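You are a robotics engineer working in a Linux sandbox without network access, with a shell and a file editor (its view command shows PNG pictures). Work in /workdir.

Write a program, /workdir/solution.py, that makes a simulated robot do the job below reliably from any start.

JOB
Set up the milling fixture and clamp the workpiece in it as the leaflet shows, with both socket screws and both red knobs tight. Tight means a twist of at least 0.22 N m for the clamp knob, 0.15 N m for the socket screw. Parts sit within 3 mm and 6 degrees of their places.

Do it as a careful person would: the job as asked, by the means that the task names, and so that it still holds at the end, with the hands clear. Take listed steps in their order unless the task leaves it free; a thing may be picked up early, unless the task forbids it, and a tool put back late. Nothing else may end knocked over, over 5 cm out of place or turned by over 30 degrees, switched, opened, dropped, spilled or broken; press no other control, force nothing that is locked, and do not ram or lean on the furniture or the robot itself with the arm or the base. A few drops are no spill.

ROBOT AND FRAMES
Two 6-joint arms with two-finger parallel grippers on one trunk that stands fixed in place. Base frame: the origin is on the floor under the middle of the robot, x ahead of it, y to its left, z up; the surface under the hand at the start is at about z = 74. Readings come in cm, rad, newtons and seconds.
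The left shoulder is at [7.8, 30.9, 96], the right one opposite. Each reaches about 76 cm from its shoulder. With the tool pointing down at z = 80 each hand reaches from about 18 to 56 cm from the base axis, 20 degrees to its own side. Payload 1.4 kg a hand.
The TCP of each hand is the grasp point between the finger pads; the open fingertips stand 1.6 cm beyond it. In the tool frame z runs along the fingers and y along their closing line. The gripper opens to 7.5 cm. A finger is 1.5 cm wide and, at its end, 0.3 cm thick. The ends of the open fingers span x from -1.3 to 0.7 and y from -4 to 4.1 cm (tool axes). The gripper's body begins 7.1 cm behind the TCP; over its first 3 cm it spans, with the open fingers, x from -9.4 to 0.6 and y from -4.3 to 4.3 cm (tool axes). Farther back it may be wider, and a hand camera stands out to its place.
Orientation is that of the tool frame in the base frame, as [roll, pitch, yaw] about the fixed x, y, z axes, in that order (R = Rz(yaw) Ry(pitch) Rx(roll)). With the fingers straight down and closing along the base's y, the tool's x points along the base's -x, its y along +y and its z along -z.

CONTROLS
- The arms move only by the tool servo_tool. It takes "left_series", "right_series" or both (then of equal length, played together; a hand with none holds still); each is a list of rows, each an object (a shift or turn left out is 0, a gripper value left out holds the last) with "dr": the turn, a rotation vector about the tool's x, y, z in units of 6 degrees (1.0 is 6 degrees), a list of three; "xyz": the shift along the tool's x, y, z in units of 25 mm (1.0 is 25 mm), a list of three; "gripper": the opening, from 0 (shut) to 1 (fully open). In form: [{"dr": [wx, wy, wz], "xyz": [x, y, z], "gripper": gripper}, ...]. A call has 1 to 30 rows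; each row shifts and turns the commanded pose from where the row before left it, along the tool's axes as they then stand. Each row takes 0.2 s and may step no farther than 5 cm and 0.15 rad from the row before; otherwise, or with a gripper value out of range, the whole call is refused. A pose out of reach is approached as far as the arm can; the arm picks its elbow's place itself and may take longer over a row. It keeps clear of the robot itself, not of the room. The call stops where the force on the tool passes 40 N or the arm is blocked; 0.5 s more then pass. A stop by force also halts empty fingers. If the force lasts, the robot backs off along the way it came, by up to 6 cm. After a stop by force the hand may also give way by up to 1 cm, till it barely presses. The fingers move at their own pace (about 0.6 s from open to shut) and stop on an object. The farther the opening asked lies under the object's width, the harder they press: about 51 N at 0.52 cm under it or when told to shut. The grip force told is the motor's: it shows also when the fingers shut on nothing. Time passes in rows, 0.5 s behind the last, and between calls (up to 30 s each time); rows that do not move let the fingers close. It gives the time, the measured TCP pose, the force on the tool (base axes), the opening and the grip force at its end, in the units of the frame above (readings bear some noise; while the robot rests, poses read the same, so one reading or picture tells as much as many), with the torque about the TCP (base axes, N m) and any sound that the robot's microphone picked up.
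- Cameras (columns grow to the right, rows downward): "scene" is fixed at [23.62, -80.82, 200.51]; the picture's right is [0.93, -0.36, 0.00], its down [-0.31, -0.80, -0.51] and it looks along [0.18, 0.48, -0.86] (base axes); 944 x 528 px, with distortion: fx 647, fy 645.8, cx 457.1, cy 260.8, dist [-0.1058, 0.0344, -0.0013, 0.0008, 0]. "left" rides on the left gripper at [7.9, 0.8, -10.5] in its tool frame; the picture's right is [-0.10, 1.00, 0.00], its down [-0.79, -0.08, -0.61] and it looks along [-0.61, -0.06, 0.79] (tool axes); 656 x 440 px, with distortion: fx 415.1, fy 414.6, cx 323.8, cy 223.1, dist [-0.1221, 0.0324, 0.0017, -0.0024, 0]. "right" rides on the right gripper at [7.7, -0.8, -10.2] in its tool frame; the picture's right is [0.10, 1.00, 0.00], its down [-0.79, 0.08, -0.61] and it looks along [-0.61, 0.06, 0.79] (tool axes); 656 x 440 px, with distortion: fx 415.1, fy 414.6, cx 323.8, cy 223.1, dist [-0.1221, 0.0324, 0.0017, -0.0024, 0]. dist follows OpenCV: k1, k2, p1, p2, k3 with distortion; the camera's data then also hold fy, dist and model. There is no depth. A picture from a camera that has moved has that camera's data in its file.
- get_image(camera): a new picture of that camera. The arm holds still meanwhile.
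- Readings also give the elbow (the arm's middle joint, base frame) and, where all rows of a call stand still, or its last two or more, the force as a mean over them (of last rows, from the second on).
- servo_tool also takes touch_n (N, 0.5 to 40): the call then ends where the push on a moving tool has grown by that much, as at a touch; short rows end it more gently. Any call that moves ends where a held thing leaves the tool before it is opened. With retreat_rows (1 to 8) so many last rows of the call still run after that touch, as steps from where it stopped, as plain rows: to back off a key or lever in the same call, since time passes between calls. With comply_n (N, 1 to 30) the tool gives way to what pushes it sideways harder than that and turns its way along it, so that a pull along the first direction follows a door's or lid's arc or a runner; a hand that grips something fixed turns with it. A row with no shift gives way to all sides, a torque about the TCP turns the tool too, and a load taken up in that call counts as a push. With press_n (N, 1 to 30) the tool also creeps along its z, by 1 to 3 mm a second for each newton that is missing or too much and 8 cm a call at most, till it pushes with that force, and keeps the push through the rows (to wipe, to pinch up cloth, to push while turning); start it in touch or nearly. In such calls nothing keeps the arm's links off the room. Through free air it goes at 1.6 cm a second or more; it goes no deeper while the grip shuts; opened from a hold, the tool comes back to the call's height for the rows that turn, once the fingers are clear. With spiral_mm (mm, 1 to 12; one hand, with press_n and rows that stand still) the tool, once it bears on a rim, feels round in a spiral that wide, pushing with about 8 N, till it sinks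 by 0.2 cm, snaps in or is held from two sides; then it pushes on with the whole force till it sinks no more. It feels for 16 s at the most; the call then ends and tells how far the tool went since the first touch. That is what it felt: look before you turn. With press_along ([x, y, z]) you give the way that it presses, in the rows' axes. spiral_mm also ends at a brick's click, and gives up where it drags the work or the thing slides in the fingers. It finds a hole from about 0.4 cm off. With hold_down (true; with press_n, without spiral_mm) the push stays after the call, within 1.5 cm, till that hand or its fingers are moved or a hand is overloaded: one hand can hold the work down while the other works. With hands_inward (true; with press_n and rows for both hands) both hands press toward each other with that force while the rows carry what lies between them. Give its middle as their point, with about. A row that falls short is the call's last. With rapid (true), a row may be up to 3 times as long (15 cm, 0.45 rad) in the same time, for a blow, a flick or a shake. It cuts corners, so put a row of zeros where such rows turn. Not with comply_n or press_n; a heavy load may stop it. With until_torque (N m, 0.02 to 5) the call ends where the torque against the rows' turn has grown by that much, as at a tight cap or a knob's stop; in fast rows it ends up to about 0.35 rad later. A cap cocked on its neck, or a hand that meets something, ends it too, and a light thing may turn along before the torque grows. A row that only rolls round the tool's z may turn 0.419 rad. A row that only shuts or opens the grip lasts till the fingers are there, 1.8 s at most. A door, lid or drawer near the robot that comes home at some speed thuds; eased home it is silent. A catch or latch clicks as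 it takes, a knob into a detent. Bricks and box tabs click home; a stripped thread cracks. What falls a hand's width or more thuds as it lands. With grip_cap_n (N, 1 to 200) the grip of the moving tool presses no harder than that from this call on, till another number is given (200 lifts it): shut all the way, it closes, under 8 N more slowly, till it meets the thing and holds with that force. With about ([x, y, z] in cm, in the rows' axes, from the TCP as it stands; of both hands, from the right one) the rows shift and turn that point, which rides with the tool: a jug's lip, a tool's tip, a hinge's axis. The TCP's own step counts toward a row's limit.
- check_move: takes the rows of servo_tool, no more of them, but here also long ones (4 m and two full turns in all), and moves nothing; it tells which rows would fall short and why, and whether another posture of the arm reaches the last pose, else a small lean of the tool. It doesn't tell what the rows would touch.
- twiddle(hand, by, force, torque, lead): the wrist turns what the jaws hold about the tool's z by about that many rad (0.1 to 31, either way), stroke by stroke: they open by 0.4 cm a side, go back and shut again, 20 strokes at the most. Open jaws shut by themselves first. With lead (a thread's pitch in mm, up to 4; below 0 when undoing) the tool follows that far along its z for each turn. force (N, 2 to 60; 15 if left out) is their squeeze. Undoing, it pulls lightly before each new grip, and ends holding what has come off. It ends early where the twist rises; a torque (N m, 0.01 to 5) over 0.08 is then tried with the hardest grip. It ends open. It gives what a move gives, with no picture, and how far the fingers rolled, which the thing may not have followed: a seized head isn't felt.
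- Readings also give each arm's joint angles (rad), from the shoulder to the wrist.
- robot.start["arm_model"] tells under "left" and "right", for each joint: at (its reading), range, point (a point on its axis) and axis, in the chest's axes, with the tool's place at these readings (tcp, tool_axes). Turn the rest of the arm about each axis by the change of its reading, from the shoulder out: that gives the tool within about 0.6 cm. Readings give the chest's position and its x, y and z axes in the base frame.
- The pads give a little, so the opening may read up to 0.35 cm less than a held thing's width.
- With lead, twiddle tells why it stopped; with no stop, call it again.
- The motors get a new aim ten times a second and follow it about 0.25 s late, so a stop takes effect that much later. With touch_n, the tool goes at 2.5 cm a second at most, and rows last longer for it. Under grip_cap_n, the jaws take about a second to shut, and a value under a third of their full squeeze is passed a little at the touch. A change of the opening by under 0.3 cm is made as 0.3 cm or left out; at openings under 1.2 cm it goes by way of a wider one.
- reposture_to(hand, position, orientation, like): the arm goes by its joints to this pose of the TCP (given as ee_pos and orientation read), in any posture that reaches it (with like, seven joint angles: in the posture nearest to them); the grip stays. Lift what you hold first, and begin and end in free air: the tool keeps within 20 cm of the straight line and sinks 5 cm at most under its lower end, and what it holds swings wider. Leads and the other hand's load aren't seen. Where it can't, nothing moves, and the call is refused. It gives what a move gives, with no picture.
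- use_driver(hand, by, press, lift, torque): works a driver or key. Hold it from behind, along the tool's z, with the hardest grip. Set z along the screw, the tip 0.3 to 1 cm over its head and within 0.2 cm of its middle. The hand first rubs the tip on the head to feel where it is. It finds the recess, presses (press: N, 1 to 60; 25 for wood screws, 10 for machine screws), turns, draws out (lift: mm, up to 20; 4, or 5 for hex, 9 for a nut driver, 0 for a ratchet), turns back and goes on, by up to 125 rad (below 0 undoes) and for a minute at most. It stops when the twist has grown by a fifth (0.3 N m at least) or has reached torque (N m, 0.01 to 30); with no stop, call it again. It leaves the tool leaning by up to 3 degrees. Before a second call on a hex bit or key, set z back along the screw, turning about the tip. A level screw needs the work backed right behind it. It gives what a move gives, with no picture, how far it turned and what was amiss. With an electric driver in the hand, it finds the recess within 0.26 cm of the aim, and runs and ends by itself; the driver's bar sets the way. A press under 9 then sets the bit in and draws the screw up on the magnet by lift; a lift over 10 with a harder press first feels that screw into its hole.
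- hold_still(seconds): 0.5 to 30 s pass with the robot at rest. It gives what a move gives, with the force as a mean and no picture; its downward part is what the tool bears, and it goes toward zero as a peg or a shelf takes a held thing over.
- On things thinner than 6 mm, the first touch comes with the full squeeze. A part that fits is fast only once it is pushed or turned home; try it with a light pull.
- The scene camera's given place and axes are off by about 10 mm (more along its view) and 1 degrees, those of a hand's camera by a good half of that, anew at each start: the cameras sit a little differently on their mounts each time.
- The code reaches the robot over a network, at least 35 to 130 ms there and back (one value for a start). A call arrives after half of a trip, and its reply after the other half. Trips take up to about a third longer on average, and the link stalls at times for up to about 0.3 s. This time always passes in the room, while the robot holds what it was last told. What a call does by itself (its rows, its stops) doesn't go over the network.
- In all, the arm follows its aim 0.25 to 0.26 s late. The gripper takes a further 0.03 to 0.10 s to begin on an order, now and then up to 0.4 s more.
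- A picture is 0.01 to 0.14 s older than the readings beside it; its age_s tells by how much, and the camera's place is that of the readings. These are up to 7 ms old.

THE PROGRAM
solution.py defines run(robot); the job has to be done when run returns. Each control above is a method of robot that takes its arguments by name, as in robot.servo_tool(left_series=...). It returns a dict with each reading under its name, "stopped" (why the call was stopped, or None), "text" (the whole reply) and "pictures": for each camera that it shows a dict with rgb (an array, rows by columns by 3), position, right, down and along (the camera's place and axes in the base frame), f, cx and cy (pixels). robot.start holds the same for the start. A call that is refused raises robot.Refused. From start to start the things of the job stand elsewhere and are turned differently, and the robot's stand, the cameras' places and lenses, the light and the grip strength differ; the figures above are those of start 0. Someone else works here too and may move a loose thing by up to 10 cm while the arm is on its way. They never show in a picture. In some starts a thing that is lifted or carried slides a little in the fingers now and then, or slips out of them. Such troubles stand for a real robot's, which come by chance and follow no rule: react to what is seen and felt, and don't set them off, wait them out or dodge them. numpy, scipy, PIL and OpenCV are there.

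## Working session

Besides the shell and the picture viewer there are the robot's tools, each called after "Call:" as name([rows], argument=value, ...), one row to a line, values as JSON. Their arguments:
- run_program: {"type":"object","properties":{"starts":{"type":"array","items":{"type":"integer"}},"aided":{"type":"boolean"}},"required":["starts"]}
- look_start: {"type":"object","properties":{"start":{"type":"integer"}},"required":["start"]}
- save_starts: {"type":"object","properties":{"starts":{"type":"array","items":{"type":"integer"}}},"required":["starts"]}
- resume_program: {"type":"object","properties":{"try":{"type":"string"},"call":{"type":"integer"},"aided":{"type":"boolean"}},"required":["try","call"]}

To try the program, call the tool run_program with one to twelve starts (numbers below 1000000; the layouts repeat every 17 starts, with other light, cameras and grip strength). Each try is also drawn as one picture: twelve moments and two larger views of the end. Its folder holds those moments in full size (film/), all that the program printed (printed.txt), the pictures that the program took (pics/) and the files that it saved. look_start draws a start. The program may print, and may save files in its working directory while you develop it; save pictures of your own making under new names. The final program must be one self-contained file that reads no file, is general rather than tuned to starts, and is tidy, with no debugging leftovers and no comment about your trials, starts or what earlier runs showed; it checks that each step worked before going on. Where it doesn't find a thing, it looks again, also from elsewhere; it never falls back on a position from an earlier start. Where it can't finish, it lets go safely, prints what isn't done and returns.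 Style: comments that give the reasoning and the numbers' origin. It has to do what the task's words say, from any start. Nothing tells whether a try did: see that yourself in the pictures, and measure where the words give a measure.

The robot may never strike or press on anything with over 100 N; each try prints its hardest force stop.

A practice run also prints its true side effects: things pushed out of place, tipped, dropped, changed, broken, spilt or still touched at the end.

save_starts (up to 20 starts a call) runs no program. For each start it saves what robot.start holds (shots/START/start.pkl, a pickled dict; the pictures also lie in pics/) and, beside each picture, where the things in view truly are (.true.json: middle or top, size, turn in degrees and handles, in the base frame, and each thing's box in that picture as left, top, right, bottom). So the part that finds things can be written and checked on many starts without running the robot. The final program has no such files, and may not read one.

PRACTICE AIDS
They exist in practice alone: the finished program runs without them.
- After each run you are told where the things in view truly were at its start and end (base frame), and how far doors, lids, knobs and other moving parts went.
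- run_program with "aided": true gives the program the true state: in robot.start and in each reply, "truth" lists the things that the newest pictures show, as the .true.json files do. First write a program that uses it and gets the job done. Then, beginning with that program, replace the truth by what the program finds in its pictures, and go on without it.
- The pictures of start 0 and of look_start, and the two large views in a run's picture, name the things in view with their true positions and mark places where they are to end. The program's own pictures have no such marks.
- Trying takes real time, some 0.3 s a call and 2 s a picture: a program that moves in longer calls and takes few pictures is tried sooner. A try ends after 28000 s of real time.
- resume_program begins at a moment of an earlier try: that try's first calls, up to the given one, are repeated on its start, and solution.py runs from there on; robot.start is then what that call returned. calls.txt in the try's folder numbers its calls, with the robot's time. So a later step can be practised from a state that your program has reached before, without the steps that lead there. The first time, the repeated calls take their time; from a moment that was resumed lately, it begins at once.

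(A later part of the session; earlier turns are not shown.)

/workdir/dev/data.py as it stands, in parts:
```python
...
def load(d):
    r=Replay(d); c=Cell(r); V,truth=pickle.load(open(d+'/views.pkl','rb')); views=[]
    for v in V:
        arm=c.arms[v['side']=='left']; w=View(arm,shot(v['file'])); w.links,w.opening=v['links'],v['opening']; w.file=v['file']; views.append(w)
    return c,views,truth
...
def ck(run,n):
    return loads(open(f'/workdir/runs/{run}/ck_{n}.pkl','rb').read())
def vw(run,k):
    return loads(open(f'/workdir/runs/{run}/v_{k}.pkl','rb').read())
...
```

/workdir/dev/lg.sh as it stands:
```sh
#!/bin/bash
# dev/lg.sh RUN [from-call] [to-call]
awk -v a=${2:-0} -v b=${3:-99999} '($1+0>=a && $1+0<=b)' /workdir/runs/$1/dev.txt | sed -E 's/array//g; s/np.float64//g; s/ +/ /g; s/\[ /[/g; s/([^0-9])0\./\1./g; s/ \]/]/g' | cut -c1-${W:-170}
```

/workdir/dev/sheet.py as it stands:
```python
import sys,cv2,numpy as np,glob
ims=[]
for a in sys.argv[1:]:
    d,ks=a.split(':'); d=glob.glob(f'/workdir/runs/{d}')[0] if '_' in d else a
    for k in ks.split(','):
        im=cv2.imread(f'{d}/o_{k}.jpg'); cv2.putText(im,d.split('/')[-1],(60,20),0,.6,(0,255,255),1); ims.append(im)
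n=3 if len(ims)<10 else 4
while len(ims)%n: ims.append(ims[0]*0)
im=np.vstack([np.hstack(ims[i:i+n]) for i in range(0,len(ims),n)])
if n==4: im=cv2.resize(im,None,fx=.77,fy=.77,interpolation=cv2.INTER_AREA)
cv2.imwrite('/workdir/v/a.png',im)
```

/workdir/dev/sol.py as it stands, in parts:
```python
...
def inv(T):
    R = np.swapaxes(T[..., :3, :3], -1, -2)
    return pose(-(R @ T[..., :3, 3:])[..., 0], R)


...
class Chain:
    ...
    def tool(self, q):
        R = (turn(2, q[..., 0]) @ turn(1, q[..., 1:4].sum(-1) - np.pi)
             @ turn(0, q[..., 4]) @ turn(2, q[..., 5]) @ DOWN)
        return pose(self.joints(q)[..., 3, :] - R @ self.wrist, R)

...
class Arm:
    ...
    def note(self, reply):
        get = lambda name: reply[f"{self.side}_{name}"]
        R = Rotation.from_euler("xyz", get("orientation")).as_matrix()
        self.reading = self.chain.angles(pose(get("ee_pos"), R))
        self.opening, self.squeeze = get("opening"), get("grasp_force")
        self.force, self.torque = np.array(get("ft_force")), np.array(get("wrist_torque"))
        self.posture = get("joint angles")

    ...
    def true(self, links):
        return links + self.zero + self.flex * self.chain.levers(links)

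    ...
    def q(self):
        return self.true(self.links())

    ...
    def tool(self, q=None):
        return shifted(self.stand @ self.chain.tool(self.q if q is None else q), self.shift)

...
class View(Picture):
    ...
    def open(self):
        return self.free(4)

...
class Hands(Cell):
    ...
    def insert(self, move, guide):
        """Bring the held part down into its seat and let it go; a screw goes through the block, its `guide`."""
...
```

```bash
cd /workdir; W=150 dev/lg.sh 041_start57 0 880 | grep -v "poise\|stair\| hand \|probe" | cut -c1-150
```

```text
 145 236 survey knob:.82 knob:.80 asher:.76 post:.71 clamp:.68 block:.67 block:.66 asher:.65 utton:.64 block:.63 r pin:.62 clamp:.61 x key:.61 utton:.
 145 236 == ck 145 setting block
 153 286 sight setting block right slide 23.0 lean 49 q [.73 .73 .32] off [.15 -.16 -.19] ERR[-.38 -.45 -.19] y35 t0 #1
 157 294 pressed [-.13 .04 .1] [-1.7 .2 1.]
 159 302 slid [-7.6 13.16 .] [-7.46 12.99 .09] [2.6 -.3 -.8] want [13.18 -16.86] .00
 162 306 sight setting block right slide 23.0 lean 50 q [.05 .05 .02] off [2.66 -3.12 .4] ERR[-3.86 2.73 .4] y-37 t0 #2
 178 331 survey block:.70[19.3 -22.9]
 183 342 sight setting block right slide 20.4 lean 45 q [.81 .81 .4] off [-. -.06 -.15] ERR[-.37 -.29 -.15] y-37 t0 #3
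 186 347 pressed [-.06 .09 .2] [-.9 .5 .4]
 187 350 slid [-3.68 -3.68 .] [-3.19 -3.43 .68] [2.7 1. -.6] want [17.68 -24.92] 39.82
 191 355 sight setting block right slide 20.4 lean 47 q [.81 .75 .37] off [-.01 -.72 -.07] ERR[-.33 -.34 -.07] y-18 t0 #4
 210 385 survey block:.70[17.6 -25.6]
 215 395 sight setting block right cost 8.9 r0 lean 47 q [.79 .79 .42] off [-.05 -.01 -.05] ERR[-.41 -.31 -.05] y-18 t0 #5
 219 402 grip miss [-.06 -.05 .04] opening 2.34
 252 446 square [-.42 1.86 .] -.04
 260 456 square [-.32 8.74 .] .08
 266 465 square [-.86 10.49 .] .21
 281 487 check .08 [.58 -.1] .00 ERR[.08 21.2 1.4] y102 t11 #12
 284 491 check .08 [.59 -.53] .00 ERR[.09 20.77 1.4] y102 t11 #13
 287 495 check .09 [-.72 -.78] .00 ERR[-1.22 20.52 1.4] y102 t11 #14
 292 504 sight setting block right cost 3.0 r0 lean 35 q [.26 .12 .06] off [3.29 .26 -1.41] ERR[2.79 21.56 -.01] y102 t11 #15
 295 510 sight setting block right cost 3.0 r0 lean 21 q [.22 .11 .07] off [3.61 .55 -1.61] ERR[3.11 21.85 -.21] y102 t11 #16
 312 535 survey 
 438 717 survey block:.74[7.2 -16.7]
 445 738 sight setting block right slide 17.6 lean 30 q [.61 .61 .61] off [-.17 .78 .25] ERR[-.05 .73 -.35] y102 t11 #17
 449 746 pressed [-.05 .21 .16] [-1. -.6 .7]
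 450 748 slid [-4.2 . .] [-3.83 .17 .4] [1.7 .4 -.4] want [4.22 -16.75] .00
 453 752 sight setting block right slide 17.6 lean 31 q [.67 .54 .44] off [.02 .09 .24] ERR[.04 .14 -.16] y109 t7 #18
 466 772 survey block:.69[4.1 -16.8]
 472 787 sight setting block right cost 10.1 r1 lean 6 q [.65 .65 .42] off [-.13 .51 -.17] ERR[-.18 .48 -.57] y109 t7 #19
 479 798 grip miss [-.08 .07 .12] opening 2.34
 488 817 laid [.17 -.26 .3 -.01 -.02 -.01]
 497 831 sight setting block right cost 2.5 r0 lean 36 q [.84 .84 .43] off [.18 -.03 .21] ERR[-.56 -.18 .21] y-77 t0 #21
 504 842 grip miss [.04 .01 .02] opening 5.89
 507 848 STOPPED stopped in row 7 (right hand): the held thing left the tool; the commanded pose is now the measured one
 507 848 TROUBLE the setting block slipped out of the fingers
 522 870 survey block:.75[-8.2 -45.8]
 527 880 sight setting block right cost 2.4 r0 lean 36 q [.82 .82 .37] off [-.05 .02 .15] ERR[-.52 -.22 .15] y-85 t0 #22
 532 889 grip miss [.21 .02 .1] opening 5.92
 549 916 square [-.22 .08 .] .17
 561 931 square [-.12 .09 .] .17
 569 941 square [.01 .06 .] .14
 576 954 check .89 [-.03 .08] -.67 ERR[.07 -.02 .] y-90 t0 #28
 576 954 == ck 576 socket screw
 581 971 sight socket screw right cost 14.6 r1 lean 9 q [.67 .67 .45] off [.3 .04 .03] ERR[-.09 -.13 .13] y-88 t81 #29
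 587 981 grip miss [.17 .18 .1] opening 1.15
 595 994 laid [-.11 .04 . -.02 .01 .01]
 604 1008 sight socket screw right cost 6.2 r0 lean 39 q [.74 .74 .5] off [-.12 .11 .07] ERR[-.33 .06 .14] y-28 t81 #31
 610 1017 grip miss [.04 -.1 -.08] opening 1.03
 635 1056 let go S[-. . -.1]t0 B[-. .1 -.]y-1t0
 637 1057 check .58 [.01 -.11] .00 ERR[.01 -.11 -.] y-121 t0 #34
 640 1062 block .88 [.01 .07] 1.00 ERR[. -.02 .01] y-91 t0 #35
 640 1062 == ck 640 socket screw
 645 1075 sight socket screw right slide 21.8 lean 48 q [.5 .5 .14] off [-.27 -.31 -.03] ERR[-.72 -.52 .07] y79 t81 #36
 649 1082 pressed [-.1 .02 .33] [-2.6 .6 .7]
 651 1089 slid [-12.56 -7.25 .] [-11.93 -7.09 .82] [2.1 -.3 -1.2] want [6.19 -43.46] -.00
 654 1093 sight socket screw right slide 21.8 lean 52 q [.76 .21 .21] off [.98 .61 .01] ERR[-.59 -.3 .11] y-176 t82 #37
 659 1111 sight socket screw right cost 17.8 r1 lean 30 q [.76 .75 .19] off [.04 .03 -.01] ERR[-.56 -.27 .09] y-176 t82 #38
 663 1119 grip miss [.23 .01 .09] opening 2.92
 671 1134 laid [-.15 .07 -.05 . .01 .01]
 680 1150 sight socket screw right cost 7.7 r0 lean 33 q [.74 .73 .29] off [-.04 -.1 .07] ERR[-11.79 -38.44 -2.72] y-121 t0 #40
 686 1160 grip miss [.09 -.01 -.01] opening 1.15
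 692 1173 STOPPED stopped in row 1 (right hand): the held thing left the tool; the commanded pose is now the measured one
 692 1173 TROUBLE the socket screw slipped out of the fingers
 696 1177 check .59 [.11 -.23] .00 ERR[.11 -3.83 -.] y-121 t0 #42
 699 1183 block .91 [.01 .06] 1.00 ERR[.01 -.04 -.01] y-91 t0 #43
 699 1183 == ck 699 turn
 699 1183 sweep socket screw left 90 lean 42
 716 1219 pull -.14 -.01 [2.8 -4. -8.2] True
 718 1222 stroke .1 o 1.15 [.]
 738 1253 stroke .4 o 1.19 [-.02]
 748 1273 stroke .6 o 1.15 [-.02]
 759 1294 stroke .9 o 1.15 [.02]
 770 1315 stroke 1.1 o 1.15 [-.02]
 783 1338 stroke 1.4 o 1.15 [-.01]
 797 1363 stroke 1.6 o 1.15 [.02]
 809 1385 stroke 1.9 o 1.15 [.04]
 818 1402 stroke 2.1 o 1.15 [.03]
 830 1425 stroke 2.4 o 1.15 [-.02]
 843 1448 stroke 2.6 o 1.15 [-.03]
 859 1476 stroke 2.9 o 1.15 [-.03]
 870 1496 stroke 3.1 o 1.15 [.02]
 ~^^
 File "solution.py", line 2855, in <lambda>
 robot=Rec(robot); return guarded(robot,lambda:_run(robot))
 ~~~~^^^^^^^
 File "solution.py", line 2757, in run
 job.stand_clear()
 ~~~~~~~~~~~~~~~^^
 File "solution.py", line 2738, in stand_clear
 self.put_aside(arm)
 ~~~~~~~~~~~~~~^^^^^
 File "solution.py", line 2400, in put_aside
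 for _, move.end in landings(self, move)[:100:10]:
 ~~~~~~~~^^^^^^^^^^^^
 File "solution.py", line 2864, in g
 try: return f(*a,**k)
 ~^^^^^^^^
 File "solution.py", line 1948, in landings
 rests = shape.rests + [turn(1, rad(105))] * (shape is SCREW and move.start[2, 2] < -.9)
 ~~~~~~~~~~~~~~~~~~~~^~~~~~~~~~~~~~~~~~~~~~~~~~~~~~~~~~~~~~~~~~~~~
TypeError: can't multiply sequence by non-int of type 'numpy.bool'
```

```bash
cd /workdir; W=170 dev/lg.sh 041_start57 219 281 | cut -c1-170 | head -30;  W=170 dev/lg.sh 041_start57 686 699 | cut -c1-170 | head -12; python3 dev/sheet.py 041_start57:6,7,9,41,42,43
```

```text
 219 402 grip miss [-.06 -.05 .04] opening 2.34
 224 413 hand .50 [-.07 .08 -.22] reg 156 .80 [-.07 .05 .05] at [-.85 -.11 .13] ERR[-.03 .01 .03] y91 t2 #6
 232 423 poise 8 [.01 -.01] [-.8 -.8 -.1] .78
 234 425 hand .67 [-.06 .07 -.13] reg 135 .73 [-.08 .05 -.07] at [.35 .24 .62] ERR[.03 .15 .02] y90 t2 #7
 247 441 poise 13 [.05 -.08] [-1. . -.2] .98
 248 443 probe [-.31 -.17 .02] [-1.1 -.5 3.1]
 250 445 hand .75 [-.17 -.21 4.9] reg 0 .00 [-.08 .05 -.07] at ERR[.02 .18 .17] y90 t1 #8
 252 446 hand .39 [-. -. .01] reg 147 .75 [-.08 .07 -.01] at [-.3 -.19 .33] ERR[.02 .2 .23] y90 t1 #9
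 252 446 square [-.42 1.86 .] -.04
 260 456 hand .73 [-.08 -.05 .03] reg 143 .66 [-.02 .02 -.05] at [.21 .06 .49] ERR[-.09 2.27 .29] y90 t4 #10
 260 456 square [-.32 8.74 .] .08
 266 465 hand .56 [-.3 -.22 .02] reg 169 .60 [-.03 .07 -.03] at [-.2 .13 .4] ERR[-.7 10.94 .2] y90 t4 #11
 266 465 square [-.86 10.49 .] .21
 281 487 check .08 [.58 -.1] .00 ERR[.08 21.2 1.4] y102 t11 #12
 686 1160 grip miss [.09 -.01 -.01] opening 1.15
 691 1172 hand .00 [. . .] reg 47 .96 [-. .03 .06] at [.3 .13 2.62] ERR[.27 -3.47 4.32] y-121 t0 #41
 692 1173 STOPPED stopped in row 1 (right hand): the held thing left the tool; the commanded pose is now the measured one
 692 1173 TROUBLE the socket screw slipped out of the fingers
 696 1177 check .59 [.11 -.23] .00 ERR[.11 -3.83 -.] y-121 t0 #42
 699 1183 block .91 [.01 .06] 1.00 ERR[.01 -.04 -.01] y-91 t0 #43
 699 1183 == ck 699 turn
 699 1183 sweep socket screw left 90 lean 42
```

View /workdir/v/a.png

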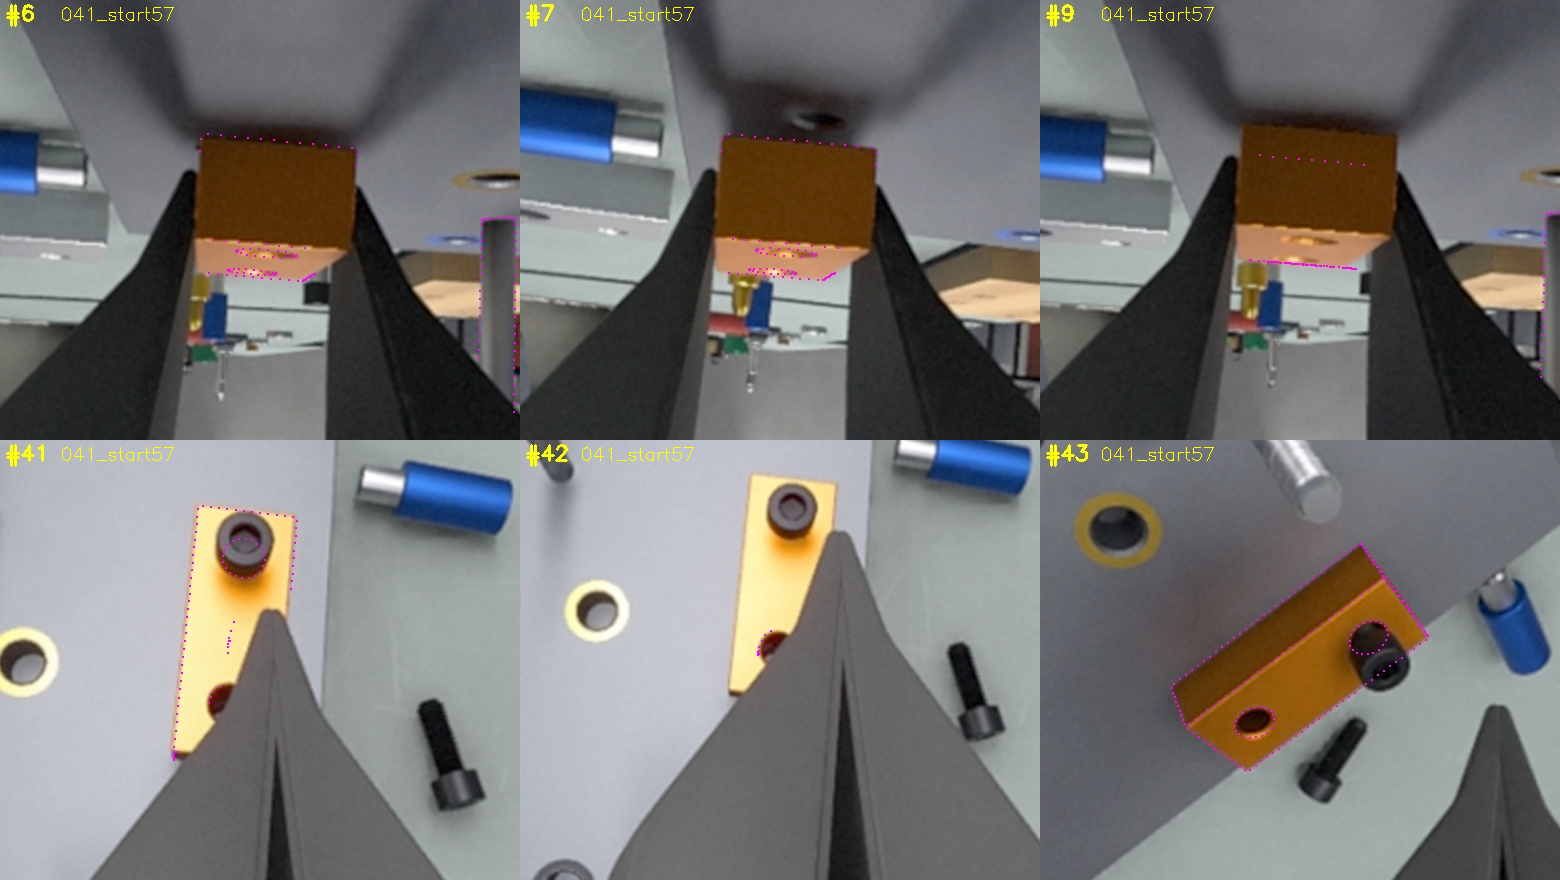

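```bash
cd /workdir; cat > dev/t42.py <<'E'
import pickle,glob,re,sys,numpy as np
np.set_printoptions(precision=2,suppress=True,linewidth=200)
name=sys.argv[1]
for d in sorted(sum([glob.glob('runs/%s_*'%r) for r in sys.argv[2:]],[])):
    st,log=pickle.load(open(d+'/log.pkl','rb')); rs=[x[2] for x in log if not isinstance(x[2],str)]
    L=open(d+'/dev.txt').read().split('\n')
    for i,l in enumerate(L):
        if 'sweep '+name in l:
            a=int(l.split()[0]); j=i+1
            while j<len(L) and '== ck' not in L[j]: j+=1
            b=int(L[j].split()[0]); tw=[float(v) for x in L[i:j] if 'stroke' in x for v in x.split('[')[1].split(']')[0].split()]
            tr={}
            for r in rs[a:b]:
                t=r.get('truth'); t=t['things'] if isinstance(t,dict) else t
                for x in t or []:
                    if name in x['name'] and x['centre'][2]>76.5: tr.setdefault(round(x['centre'][1]/1.2),[]).append(x['yaw'])
            cum=[np.degrees(np.unwrap(np.radians(v))) for v in tr.values()]
            if not cum or not tw: continue
            c=max(cum,key=lambda c:abs(c[-1]-c[0])); c=c[0]-c
            u=np.unique(c.round()); 
            print(d[5:],' '.join(l.split()[-4:]),'total %.0f'%c[-1],'last',u[-5:].astype(int),'top',np.sort(tw)[-3:])
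E
python3 dev/t42.py "socket screw" 039 041
```

```text
039_start47 left 216 lean 12 total 1423 last [1372 1417 1421 1422 1423] top [0.19 0.22 0.23]
039_start47 right 216 lean 12 total 0 last [0] top [0.2  0.21 0.28]
039_start48 right 72 lean 42 total 1448 last [1391 1435 1439 1447 1448] top [0.14 0.33 0.37]
039_start48 right 84 lean 42 total 1454 last [1429 1430 1446 1453 1454] top [0.17 0.2  0.28]
039_start50 left 162 lean 24 total 0 last [0] top [0.24 0.29 0.3 ]
039_start50 left 144 lean 36 total 1461 last [1433 1442 1459 1460 1461] top [0.24 0.42 0.43]
039_start51 left 132 lean 36 total 1452 last [1388 1428 1429 1451 1452] top [0.04 0.35 0.36]
039_start51 right 120 lean 30 total -2 last [-2  0] top [0.15 0.27 0.36]
039_start52 left 210 lean 12 total 2 last [0 1 2] top [0.21 0.28 0.42]
039_start52 left 150 lean 24 total 1449 last [1442 1443 1447 1448 1449] top [0.2  0.31 0.32]
039_start53 right 222 lean 6 total 1452 last [1373 1418 1441 1451 1452] top [0.15 0.23 0.26]
039_start53 right 228 lean 6 total 1453 last [1410 1441 1447 1451 1453] top [0.22 0.28 0.34]
039_start54 left 78 lean 42 total 0 last [0] top [0.12 0.28 0.32]
039_start54 right 78 lean 42 total 1457 last [1354 1387 1390 1434 1457] top [0.1  0.29 0.39]
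041_start55 right 222 lean 12 total 1446 last [1429 1442 1444 1445 1446] top [0.19 0.22 0.25]
041_start55 right 222 lean 6 total 0 last [0] top [0.08 0.25 0.3 ]
041_start56 left 198 lean 12 total 1444 last [1383 1384 1428 1443 1444] top [0.19 0.26 0.26]
041_start56 right 222 lean 12 total 1451 last [1376 1421 1449 1450 1451] top [0.17 0.27 0.28]
041_start57 left 90 lean 42 total 1454 last [1446 1447 1448 1453 1454] top [0.19 0.21 0.26]
041_start58 right 156 lean 30 total 0 last [0] top [0.18 0.32 0.38]
041_start58 right 210 lean 12 total 1459 last [1448 1452 1455 1458 1459] top [0.24 0.27 0.3 ]
041_start60 left 132 lean 42 total 1451 last [1406 1420 1421 1450 1451] top [0.19 0.2  0.26]
041_start60 left 114 lean 42 total -4 last [-4  0] top [0.15 0.28 0.31]
041_start61 left 132 lean 42 total 1454 last [1445 1451 1452 1453 1454] top [0.13 0.21 0.27]
041_start61 left 114 lean 42 total 1445 last [1398 1434 1438 1442 1445] top [0.21 0.3  0.35]
041_start62 left 150 lean 18 total 1 last [0 1] top [0.19 0.2  0.21]
041_start62 left 144 lean 30 total 1448 last [1373 1419 1428 1447 1448] top [0.16 0.26 0.3 ]
041_start63 left 78 lean 42 total 1449 last [1369 1402 1403 1443 1449] top [0.1  0.27 0.41]
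041_start63 right 78 lean 42 total 0 last [0] top [0.07 0.2  0.42]
```

```bash
cd /workdir; W=150 dev/lg.sh 041_start59 215 325 | grep -v "File\|~~\|^ *[a-z]" | cut -c1-150 | tail -n 28; echo; W=150 dev/lg.sh 041_start56 800 925 | cut -c1-150 | grep -v "File" | head -48
```

```text
 223 417 sight socket screw right cost 5.8 r0 lean 39 q [.75 .75 .26] off [-.09 .15 .17] ERR[-.17 .23 .24] y30 t81 #9
 230 428 grip miss [.01 .06 -.19] opening 1.03
 237 444 hand .00 [. . .] reg 51 .65 [-.05 . .23] at [-.28 -.04 2.14] ERR[.03 .06 .54] y165 t3 #10
 241 449 poise 4 [.04 .02] [.1 -. -.1] 2.49
 243 451 hand .00 [. . .] reg 47 .67 [-.05 -.01 .16] at [.57 .66 2.14] ERR[-.09 .11 .44] y165 t4 #11
 243 451 poise 0 [-.01 .02] [.1 -. -.] 2.39
 244 454 probe [-.02 -.01 1.27] [-.8 -1. 1.1] S[-.1 -.1 .8]t3 B[-. . -.]y-1t0
 246 457 stair 1 [-.13 -.06 .73] [-.8 . 1.7] S[-.2 -.1 .3]t3 B[-.1 . -.]y0t0
 248 460 stair 1 [-.01 .09 .34] [-.6 .5 2.9] S[-. . -.1]t0 B[-.1 . -.]y0t0
 250 462 hand .00 [. . .] reg 159 .88 [-. -.06 .01] at [-.02 .08 -1.42] ERR[-.02 .06 .28] y165 t0 #12
 254 467 let go S[-. . -.1]t0 B[-.1 . -.]y0t0
 256 469 check .75 [.02 .02] .00 ERR[.02 .02 -.] y165 t0 #13
 259 475 block .87 [-.08 .2] 1.00 ERR[.03 .19 -.25] y90 t0 #14
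 259 475 == ck 259 socket screw
 264 488 sight socket screw right slide 22.1 lean 45 q [.71 .71 .25] off [.11 .12 .14] ERR[13.3 -38.08 -2.66] y165 t0 #15
 271 499 pressed [.15 -.15 .25] [2.2 . 2.4]
 272 505 slid [-3.24 12.07 .] [-3.03 11.51 .61] [3. -.9 .2] want [17.96 -19.47] -.00
 276 510 sight socket screw right slide 22.1 lean 49 q [.79 .36 .24] off [.63 -1.19 .26] ERR[10.71 -27.8 -2.54] y165 t0 #16
 281 519 sight socket screw right cost 5.4 r0 lean 33 q [.69 .67 .29] off [-.1 -.13 -.13] ERR[10.61 -27.94 -2.66] y165 t0 #17
 287 530 grip miss [-.25 -.08 -.21] opening 1.03
 292 541 hand .00 [. . .] reg 28 .80 [-.23 .05 .01] at [-.35 .09 2.] ERR[-.35 -3.5 3.7] y165 t0 #18
 300 552 poise 8 [. .01] [-1.1 -.6 .] 1.54
 302 553 hand .00 [. . .] reg 48 .81 [-.27 -.07 .03] at [.5 -.1 1.29] ERR[.43 -3.67 2.99] y165 t0 #19
 306 558 poise 4 [.02 -.01] [-.6 -.5 .] 1.84
 307 561 probe [-.21 .06 1.23] [.2 -.6 .9] S[-. 3.6 -.1]t0 B[-.1 . -.]y0t0
 323 581 TROUBLE the hand doesn't settle over its aim
 325 584 == ck 325 end
 325 584 y: f()

 804 1486 survey utton:.56[-7.7 -24.3]
 809 1502 sight rest button right cost 10.3 r0 lean 48 q [.79 .79 .34] off [.18 .02 .26] ERR[.16 -.18 .26] y21 t90 #42
 815 1512 grip miss [-.07 -.05 .03] opening 1.46
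 820 1523 hand .00 [. . .] reg 213 .43 [.03 .09 -.15] at [-.05 -.03 .89] ERR[-.04 -.02 .09] y42 t0 #43
 823 1527 poise 3 [-.01 -.03] [-.2 .3 -.2] .87
 824 1530 probe [-.06 .05 -.19] [-.7 .9 .9]
 825 1532 probe [-.05 .07 -.46] [-2. -.9 3.1]
 826 1534 down [-.02 .1 .74] [-4.5 -2.1 6.5]
 829 1541 down [.03 .07 .76] [-4.6 -.6 7.5]
 834 1548 hand .00 [. . .] reg 0 .00 [.03 .09 -.15] at ERR[.1 -.09 .14] y41 t1 #44
 838 1553 hand .00 [. . .] reg 204 .40 [.07 .09 -.16] at [.14 -.09 1.29] ERR[-.03 -.01 .09] y40 t1 #45
 839 1554 poise 1 [-.02 -.01] [-.2 . -.1] .90
 840 1557 probe [.01 .11 .01] [.8 -1.6 3.6]
 841 1560 probe [-.02 .1 -.43] [-.8 -.6 .7]
 842 1562 down [.12 .13 .69] [-.3 -.5 7.2]
 845 1568 down [.08 .13 .71] [-1.5 -3. 7.1]
 850 1575 hand .00 [. . .] reg 0 .00 [.07 .09 -.16] at ERR[.04 .04 .17] y40 t0 #46
 853 1579 hand .00 [. . .] reg 180 .38 [.05 .06 -.13] at [-.13 -.02 .84] ERR[-.01 -.02 .14] y40 t0 #47
 858 1585 poise 5 [-.02 -.01] [-.8 -.1 .3] .40
 859 1587 probe [-.05 .04 .07] [-.6 .2 3.1]
 860 1590 probe [-.02 .12 .07] [2.5 -.3 3.4]
 864 1596 hand .00 [. . .] reg 178 .37 [.05 .05 -.14] at [-.08 -.01 .96] ERR[.03 -. .16] y40 t0 #48
 868 1602 poise 4 [.04 -.02] [.8 .1 .2] 1.08
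 869 1604 probe [.06 .45 .25] [-.6 -1.1 4.]
 870 1607 probe [-.27 .66 .23] [-.5 -.5 4.8]
 875 1614 hand .00 [. . .] reg 192 .43 [.04 .03 -.14] at [-.63 .64 .88] ERR[.02 -.02 .17] y39 t3 #49
 876 1616 poise 1 [.04 .02] [.3 .3 -.2] 1.17
 878 1617 hand .00 [. . .] reg 215 .43 [.03 .08 -.16] at [.65 -.36 1.01] ERR[.02 .04 .11] y39 t2 #50
 878 1617 poise 0 [.05 -.02] [.3 .3 -.] 1.11
 879 1620 probe [.23 -.31 .19] [-1.1 -1.2 4.2]
 880 1623 probe [-.2 -.15 .23] [.9 .2 3.5]
 882 1627 TROUBLE the rest button won't go in
 888 1642 hand .00 [. . .] reg 0 .00 [. . -.01] at ERR[.05 -.19 .48] y105 t90 #51
 890 1646 laid [.3 -.05 .47 .01 -.01 -.]
 900 1670 sight rest button right cost 13.8 r0 lean 36 q [.62 .62 .46] off [-. -.06 .26] ERR[.1 -.32 .25] y105 t90 #52
 909 1684 grip miss [.15 .1 -.11] opening 1.46
 916 1700 hand .00 [. . .] reg 288 .47 [.04 .1 -.21] at [-.29 -.01 .96] ERR[.22 . .06] y-78 t1 #53
 920 1705 poise 4 [-.02 .] [.4 -.2 -.2] 1.16
 921 1707 probe [.19 .03 -.06] [-.6 -.7 2.3]
 922 1710 probe [.24 .11 -.39] [.3 .1 2.3]
 923 1712 down [.34 .04 .03] [-5. -1.1 8.9]
 925 1714 hand .00 [. . .] reg 0 .00 [.04 .1 -.21] at ERR[.29 -.03 .07] y-79 t1 #54
```

```bash
cd /workdir; W=150 dev/lg.sh 041_start56 735 804 | cut -c1-150 | head -30; python3 dev/sheet.py 041_start56:43,44,46,53,54,41; python3 dev/tips.py 041_start59 306 324 | cut -c1-140 | head -20
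```

```text
 735 1362 hand .72 [-.07 .02 -.56] reg 200 .69 [-.01 -.01 -.05] at [-.05 -.13 1.36] ERR[.04 -.02 .01] y162 t0 #33
 738 1366 poise 3 [.01 .02] [.1 .3 .1] 1.67
 739 1369 probe [.06 -.04 -.12] [-.8 .7 1.8]
 740 1372 probe [.13 -.04 -.49] [-1.1 1.1 .]
 741 1374 down [.14 -.02 .03] [-.9 .8 6.8]
 743 1375 hand .59 [.22 -.19 .91] reg 0 .00 [-.01 -.01 -.05] at ERR[-.1 .11 .02] y162 t0 #34
 749 1382 check .77 [-.01 .01] .00 ERR[-.01 .01 .05] y162 t0 #35
 749 1382 == ck 749 rest button
 757 1408 sight rest button right cost 2.8 r0 lean 30 q [.68 .68 .42] off [-.14 .04 .07] ERR[-.22 .16 .07] y179 t0 #36
 762 1417 grip miss [.04 .07 .1] opening 1.46
 767 1425 hand .63 [-.04 -.01 .13] reg 222 .60 [.11 .05 -.18] at [-.05 -.08 1.13] ERR[.25 .03 -.07] y119 t1 #37
 771 1431 poise 4 [-.04 -.02] [-.4 .7 .1] 1.35
 772 1433 probe [-.09 .01 -.09] [-.9 -1.8 3.5]
 773 1436 probe [.27 .03 -.48] [.8 -.1 1.]
 774 1438 down [.22 .06 -.08] [-1.4 -2. 6.2]
 776 1440 hand .00 [. . .] reg 0 .00 [.11 .05 -.18] at ERR[.22 .09 -.07] y119 t1 #38
 782 1447 check .62 [-.02 .] .00 ERR[-.02 . .] y118 t0 #39
 782 1447 == ck 782 rest button
 787 1460 sight rest button right cost 2.9 r0 lean 24 q [.02 -. -.02] off [2.02 3.59 .] ERR[-.65 12.81 .4] y21 t90 #40
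 790 1465 sight rest button right cost 2.9 r0 lean 9 q [.01 . -.03] off [-1.89 -.07 .] ERR[-4.56 9.15 .4] y21 t90 #41
 804 1486 survey utton:.56[-7.7 -24.3]
306 r 3 [7.39 2.85 6.18] low 5.44 [ 4  1 14 16 -5 -5] F -0.1 1.03 
307 r 10 [6.67 2.86 4.22] low 3.50 [ 3 37 -6  9 -9 -1] F 0.9 1.03 
308 r 3 [6.87 2.85 3.66] low 2.94 [  3  -3   5 -13 -19  -7] F 0.8 1.03 
309 r 3 [6.95 2.89 4.1 ] low 3.38 [  3 -37   3  -9  -7  -4] F -1.1 1.03 
310 r 3 [6.3  2.91 3.57] low 2.85 [  2 -20 -12  19 -25 -11] F -0.2 1.03 
311 r 3 [6.26 2.83 3.96] low 3.24 [  3 -40   2  -1  -7  -5] F -0.7 1.03 
312 r 3 [5.86 2.85 3.64] low 2.91 [  3 -19  -3   0 -10  -5] F 0.2 1.03 
313 r 3 [5.98 2.9  4.15] low 3.42 [  2 -36  -1   9 -11   0] F -1.5 1.03 
314 r 3 [5.76 2.85 3.97] low 3.24 [  2 -16   3   0  -8  -7] F -1.5 1.03 
315 r 3 [5.53 2.86 3.92] low 3.18 [  2 -39  -4   5 -10  -3] F -0.9 1.03 
316 r 3 [5.47 2.86 4.07] low 3.33 [  2 -39   1   5 -10  -5] F -2.0 1.03 
317 r 3 [5.43 2.96 4.21] low 3.47 [  1 -39   4   5 -10  -4] F -1.1 1.03 
318 r 3 [5.32 2.94 4.05] low 3.31 [  1 -16   1   8 -11  -5] F -0.5 1.03 
319 r 3 [5.37 3.07 4.54] low 3.80 [  0 -35   5   3 -10  -3] F -1.1 1.03 
320 r 3 [5.14 3.12 4.43] low 3.70 [  0 -12   0   3  -9  -5] F -0.6 1.03 
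321 r 3 [5.14 3.09 4.45] low 3.71 [  0 -41   8   4 -10  -4] F -1.3 1.03 
322 r 3 [5.12 3.07 4.39] low 3.65 [  0 -15   3   9  -9  -5] F 0.6 1.03 
323 r 3 [5.11 3.04 4.58] low 3.84 [  0 -40   6   2 -10  -5] F -0.7 1.03 
324 r 5 [5.33 2.96 6.34] low 5.61 [  7 -35 -26  41 -17  -7] F -1.5 1.03 
```

View /workdir/v/a.png

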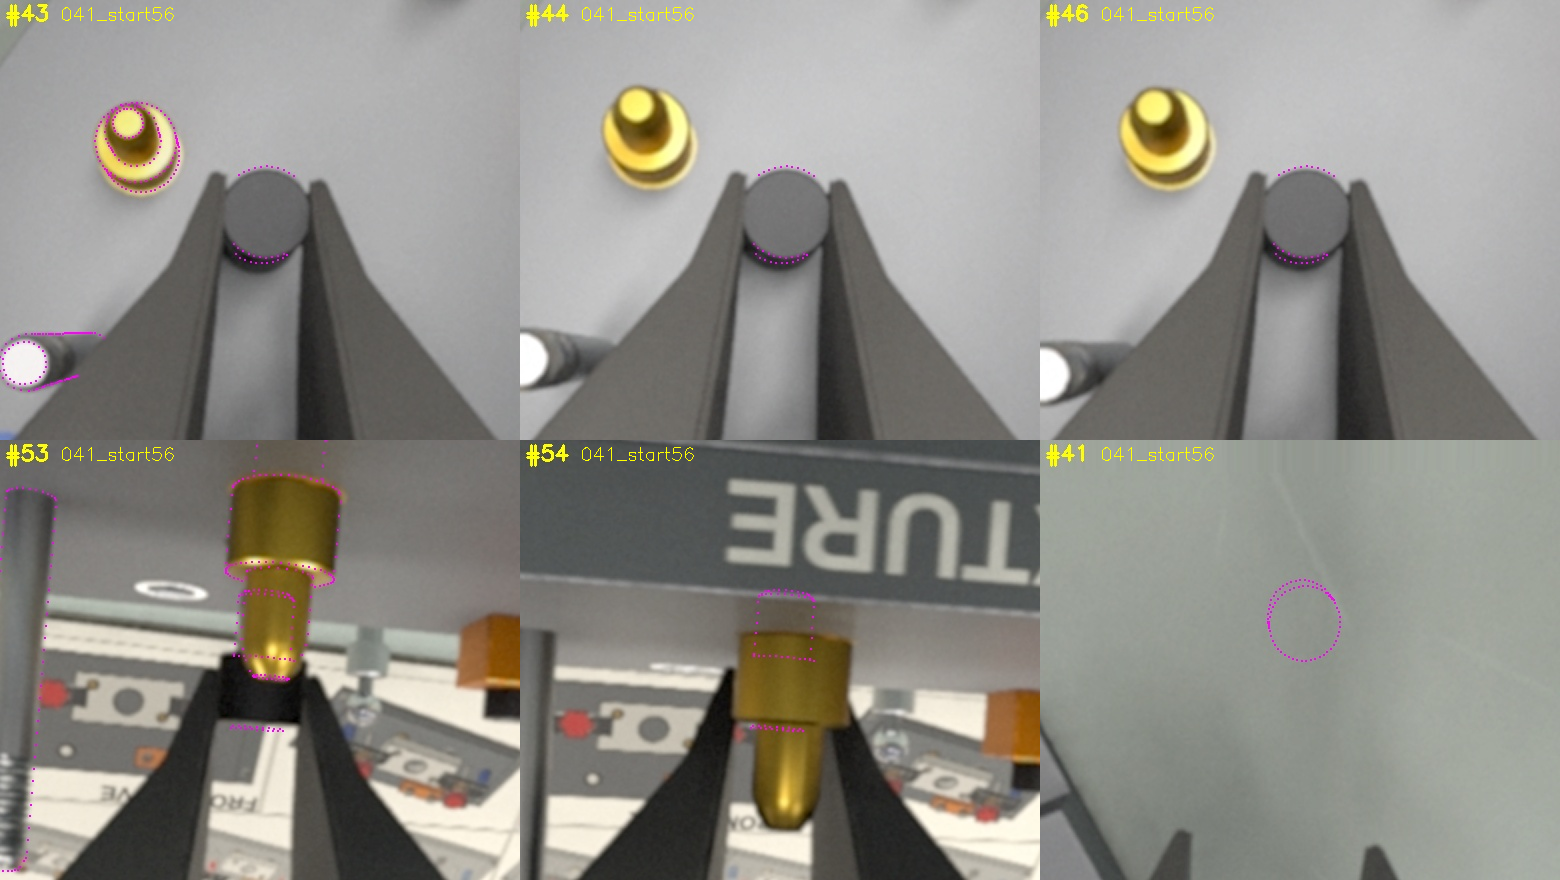

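```bash
cd /workdir; cat dev/tips.py; python3 - <<'E'
import sys; sys.path.insert(0,'dev')
from data import *
v,th=vw('041_start59',19); print(th[0].T[:3,3], (inv(v.tool)@th[0].T).round(2), th[1].T[:3].round(2), np.degrees(np.arccos(-v.tool[2,2])))
st,log=pickle.load(open('runs/041_start59/log.pkl','rb')); rs=[x for x in log if not isinstance(x[2],str)]
c=ck('041_start59',259); a=c.arms[0]; g=inv(v.tool)@th[0].T
for n in range(303,323):
    r=rs[n][2]
    if 'right_ee_pos' in r:
        a.note(r); q=a.true(a.reading); T=a.tool(q); print(n+1,(T@g)[:3,3],q.round(3),len(rs[n][1].get('right_series',[])), a.force)
E
```

```text
"""python3 dev/tips.py RUN a b [thing]: calibrated tip point, lowest corner, lead per call (whole runs only)"""
from data import *
import glob,re
run,a,b=sys.argv[1],int(sys.argv[2]),int(sys.argv[3]); key=sys.argv[4] if len(sys.argv)>4 else None
st,log=pickle.load(open(f'/workdir/runs/{run}/log.pkl','rb'))
cks=sorted(int(re.findall(r'ck_(\d+)',f)[0]) for f in glob.glob(f'/workdir/runs/{run}/ck_*.pkl'))
c=ck(run,cks[0]); arms={x.side:x for x in c.arms}
total=len(open(f'/workdir/runs/{run}/calls.txt').read().strip().split('\n')); n=total-sum(not isinstance(x[2],str) for x in log)
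if n<=0:
    n=0
    for x in c.arms: x.note(st); x.aim=x.reading
for x in c.arms: x.shift=x.shift*0
o=-c.arms[0].stand[:3,:3].T@c.arms[0].stand[:3,3]; o=min((np.r_[x-.3,y,76] for x,y in ORIGIN.values()),key=lambda p:norm(p-o))
cmd={s:arms[s].chain.tool(arms[s].aim) for s in arms}
for name,k,y in log:
    if isinstance(y,str): continue
    n+=1
    if name=='reposture_to': s=k['hand']; cmd[s]=pose(k['position'],Rotation.from_euler('xyz',k['orientation']).as_matrix())
    elif name=='servo_tool':
        s='left' if 'left_series' in k else 'right'
        for r in k[s+'_series']: cmd[s]=cmd[s]@pose(np.array(r.get('xyz',[0,0,0]))*2.5,rot(np.array(r.get('dr',[0,0,0]))*rad(6)))
    else: continue
    A=arms[s]; A.note(y)
    if y['stopped'] or 'out of reach' in y['text']: cmd[s]=A.chain.tool(A.reading)
    A.aim=A.chain.angles(cmd[s])
    if a<=n<=b:
        T=A.tool(); extra=[l for l in y['text'].split('\n') if not l.startswith(('t:','left_','right_','chest','right joints','left joints','stops so'))]
        print(n,s[0],len(k.get(s+'_series',[])),apply(T,[[0,0,1.3]])[0],'low %.2f'%apply(T,corners((-.7,.7),(-A.opening/2,A.opening/2),[1.6]))[:,2].min(),((A.aim-A.reading)*1e3).round().astype(int),'F',A.force[2],A.opening,
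          *[f"{(np.array(t['centre'])-o).round(1)}{t['yaw']:.0f}/{t['tilt']}" for t in y.get('truth',[]) if key and key in t['name']],' '.join(extra)[-110:])
[7.1  2.7  2.89] [[-0.67 -0.    0.74 -2.16]
 [-0.    1.   -0.    0.  ]
 [-0.74  0.   -0.67  3.41]
 [ 0.    0.    0.    1.  ]] [[ 0.    1.   -0.    6.48]
 [-1.    0.    0.    4.64]
 [ 0.    0.    1.   -0.  ]] 45.82335496795332
304 [7.5  3.07 3.  ] [ 0.    1.28  0.51  1.54  0.8  -1.25] 3 [1.1 0.4 0. ]
305 [7.44 2.97 2.91] [ 0.    1.28  0.51  1.54  0.79 -1.25] 3 [-0.7  0.8  0.2]
306 [7.39 2.99 2.93] [ 0.    1.28  0.51  1.55  0.79 -1.25] 3 [-1.5 -0.8 -0.1]
307 [6.51 2.99 0.88] [ 0.    1.32  0.52  1.54  0.79 -1.26] 10 [ 0.2 -0.6  0.9]
308 [6.82 2.97 0.4 ] [ 0.    1.32  0.53  1.51  0.79 -1.25] 3 [ 1.7 -1.3  0.8]
309 [6.96 3.02 0.95] [ 0.01  1.31  0.54  1.51  0.79 -1.25] 3 [ 4.1 -0.3 -1.1]
310 [6.15 3.   0.35] [ 0.01  1.31  0.56  1.52  0.79 -1.26] 3 [ 4.6 -0.4 -0.2]
311 [6.14 2.95 0.81] [ 0.    1.3   0.56  1.52  0.79 -1.26] 3 [ 3.  -0.3 -0.7]
312 [5.68 2.96 0.43] [ 0.01  1.3   0.58  1.52  0.79 -1.26] 3 [3.  0.  0.2]
313 [5.83 3.   0.98] [ 0.01  1.29  0.59  1.52  0.79 -1.27] 3 [ 3.5  0.  -1.5]
314 [5.57 2.96 0.76] [ 0.01  1.29  0.59  1.52  0.79 -1.26] 3 [ 0.7  0.5 -1.5]
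315 [5.34 2.97 0.76] [ 0.01  1.28  0.61  1.52  0.79 -1.26] 3 [ 3.2  0.  -0.9]
316 [5.28 2.97 0.91] [ 0.01  1.27  0.62  1.52  0.79 -1.26] 3 [ 5.3  1.5 -2. ]
317 [5.26 3.03 1.05] [ 0.01  1.27  0.62  1.51  0.79 -1.27] 3 [ 4.  -0.6 -1.1]
318 [5.1  3.02 0.84] [ 0.01  1.27  0.63  1.51  0.79 -1.27] 3 [ 2.   1.4 -0.5]
319 [5.22 3.1  1.37] [ 0.01  1.26  0.64  1.51  0.79 -1.27] 3 [ 4.1 -0.1 -1.1]
320 [4.97 3.1  1.22] [ 0.01  1.26  0.65  1.51  0.79 -1.27] 3 [ 0.8 -1.  -0.6]
321 [4.98 3.09 1.3 ] [ 0.01  1.25  0.65  1.51  0.79 -1.27] 3 [ 3.7  0.5 -1.3]
322 [4.93 3.08 1.18] [ 0.01  1.25  0.65  1.5   0.79 -1.27] 3 [3.9 0.5 0.6]
323 [4.96 3.08 1.42] [ 0.01  1.25  0.66  1.5   0.79 -1.27] 3 [ 3.3 -0.5 -0.7]
```

```bash
cd /workdir; cat runs/039_*/dev.txt runs/041_*/dev.txt | grep -oE "(poise|stair) [0-9]+" | sort | uniq -c | sort -k2,2 -k3,3n | awk '{printf "%s%s:%s ", substr($2,1,1),$3,$1}'; echo; grep -c "doesn't settle" runs/03[6-9]_*/dev.txt | grep -v ":0"; python3 - <<'E'
import pickle
st,log=pickle.load(open('runs/041_start59/log.pkl','rb')); rs=[x for x in log if not isinstance(x[2],str)]
n=0
for i,x in enumerate(rs[255:324],256):
    if x[0]=='reposture_to': print(i,'resync after',n); n=0
    n+=len(x[1].get('right_series',[]))
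print(n); print(rs[310][2]['text'][:900])
E
python3 dev/tips.py 041_start59 287 306 | cut -c1-90
```

```text
p0:14 p1:32 p2:65 p3:74 p4:57 p5:47 p6:61 p7:47 p8:35 p9:17 p10:18 p11:7 p12:7 p13:5 p14:1 p15:2 s0:33 s1:47 s2:42 s3:22 s4:7 s5:8 s6:10 s7:7 s8:4 s9:7 s10:3 s11:2 s13:2 s14:3 s15:9 
runs/036_start37/dev.txt:1
runs/036_start42/dev.txt:2
runs/038_start43/dev.txt:1
runs/039_start53/dev.txt:1
274 resync after 107
183
t: 566.2
left_ee_pos: [15.11, 54.03, 101.27]
left_orientation: [-3.135, -0.014, -1.962]
left_ft_force: [0.3, 0.1, 0.2]
left_mean force: [0.29, 0.47, 0.17]
left_wrist_torque: [0.02, 0.0, -0.01]
left_opening: 7.5
left_grasp_force: 0.0
left_joint angles: [-1.208, 0.129, 0.0, 1.56, 1.466, 1.564, -0.028]
left_elbow: [7.89, 35.0, 122.19]
right_ee_pos: [52.87, -13.2, 80.99]
right_orientation: [3.103, -0.825, 1.836]
right_ft_force: [3.0, -0.3, -0.7]
right_mean force: [3.7, -0.64, -1.34]
right_wrist_torque: [-0.01, -0.01, -0.02]
right_opening: 1.03
right_grasp_force: 53.1
right_joint angles: [0.04, 1.292, 0.0, 0.799, 1.234, 0.761, 1.285]
right_elbow: [33.38, -28.9, 103.29]
right joints allow a turn about the tool's z of: [0.698, -0.524]
chest position: [0.0, 0.01, 96.0]
chest axes: [[1.0, 0.0, 0.0], [0.0, 1.0, 0.0], [0.0, 0.0, 1.0]]
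287 r 1 [ 15.72 -21.62  -0.92] low -1.56 [-7 34  4 -9 -6  7] F 4.2 1.03 
288 r 8 [ 15.82 -21.76   2.64] low 1.99 [ -9 -39 -29  32 -13  15] F -1.4 1.03 
289 r 21 [6.47 2.74 8.26] low 7.54 [  6  29 -21  27  23 -18] F -0.1 1.03 
290 r 7 [6.51 2.75 6.65] low 5.94 [  6  26  25 -28  21  -4] F 0.9 1.03 
293 r 3 [7.37 2.87 6.42] low 5.68 [  4   3  11 -21   7  -4] F -1.3 1.03 
294 r 3 [7.12 2.71 5.98] low 5.25 [  5   3  -1  -8 -15  -5] F 0.7 1.03 
295 r 3 [7.31 2.77 5.95] low 5.22 [  4   1  14 -22  22  -7] F 0.1 1.03 
296 r 3 [7.12 2.73 6.13] low 5.40 [  4   9   4  13 -15  -8] F -0.4 1.03 
297 r 3 [7.08 2.73 6.18] low 5.45 [  4  -3  21 -42  22   9] F 0.1 1.03 
298 r 3 [7.16 2.78 6.19] low 5.46 [  3   5   6 -36  24   6] F 0.4 1.03 
299 r 3 [7.51 2.77 5.88] low 5.14 [  4   0   8 -19 -16 -11] F -0.3 1.03 
300 r 3 [7.23 2.76 5.89] low 5.16 [ 3  1 11 14 -3 -6] F -0.9 1.03 
303 r 3 [7.43 2.9  6.26] low 5.52 [  4   4  16 -31  22  -5] F 0.4 1.03 
304 r 3 [7.49 2.92 6.27] low 5.53 [  4  -3  21  11 -21  -4] F 0.0 1.03 
305 r 3 [7.44 2.84 6.19] low 5.45 [  4   4   6  18 -20  -6] F 0.2 1.03 
306 r 3 [7.39 2.85 6.18] low 5.44 [ 4  1 14 16 -5 -5] F -0.1 1.03 
```

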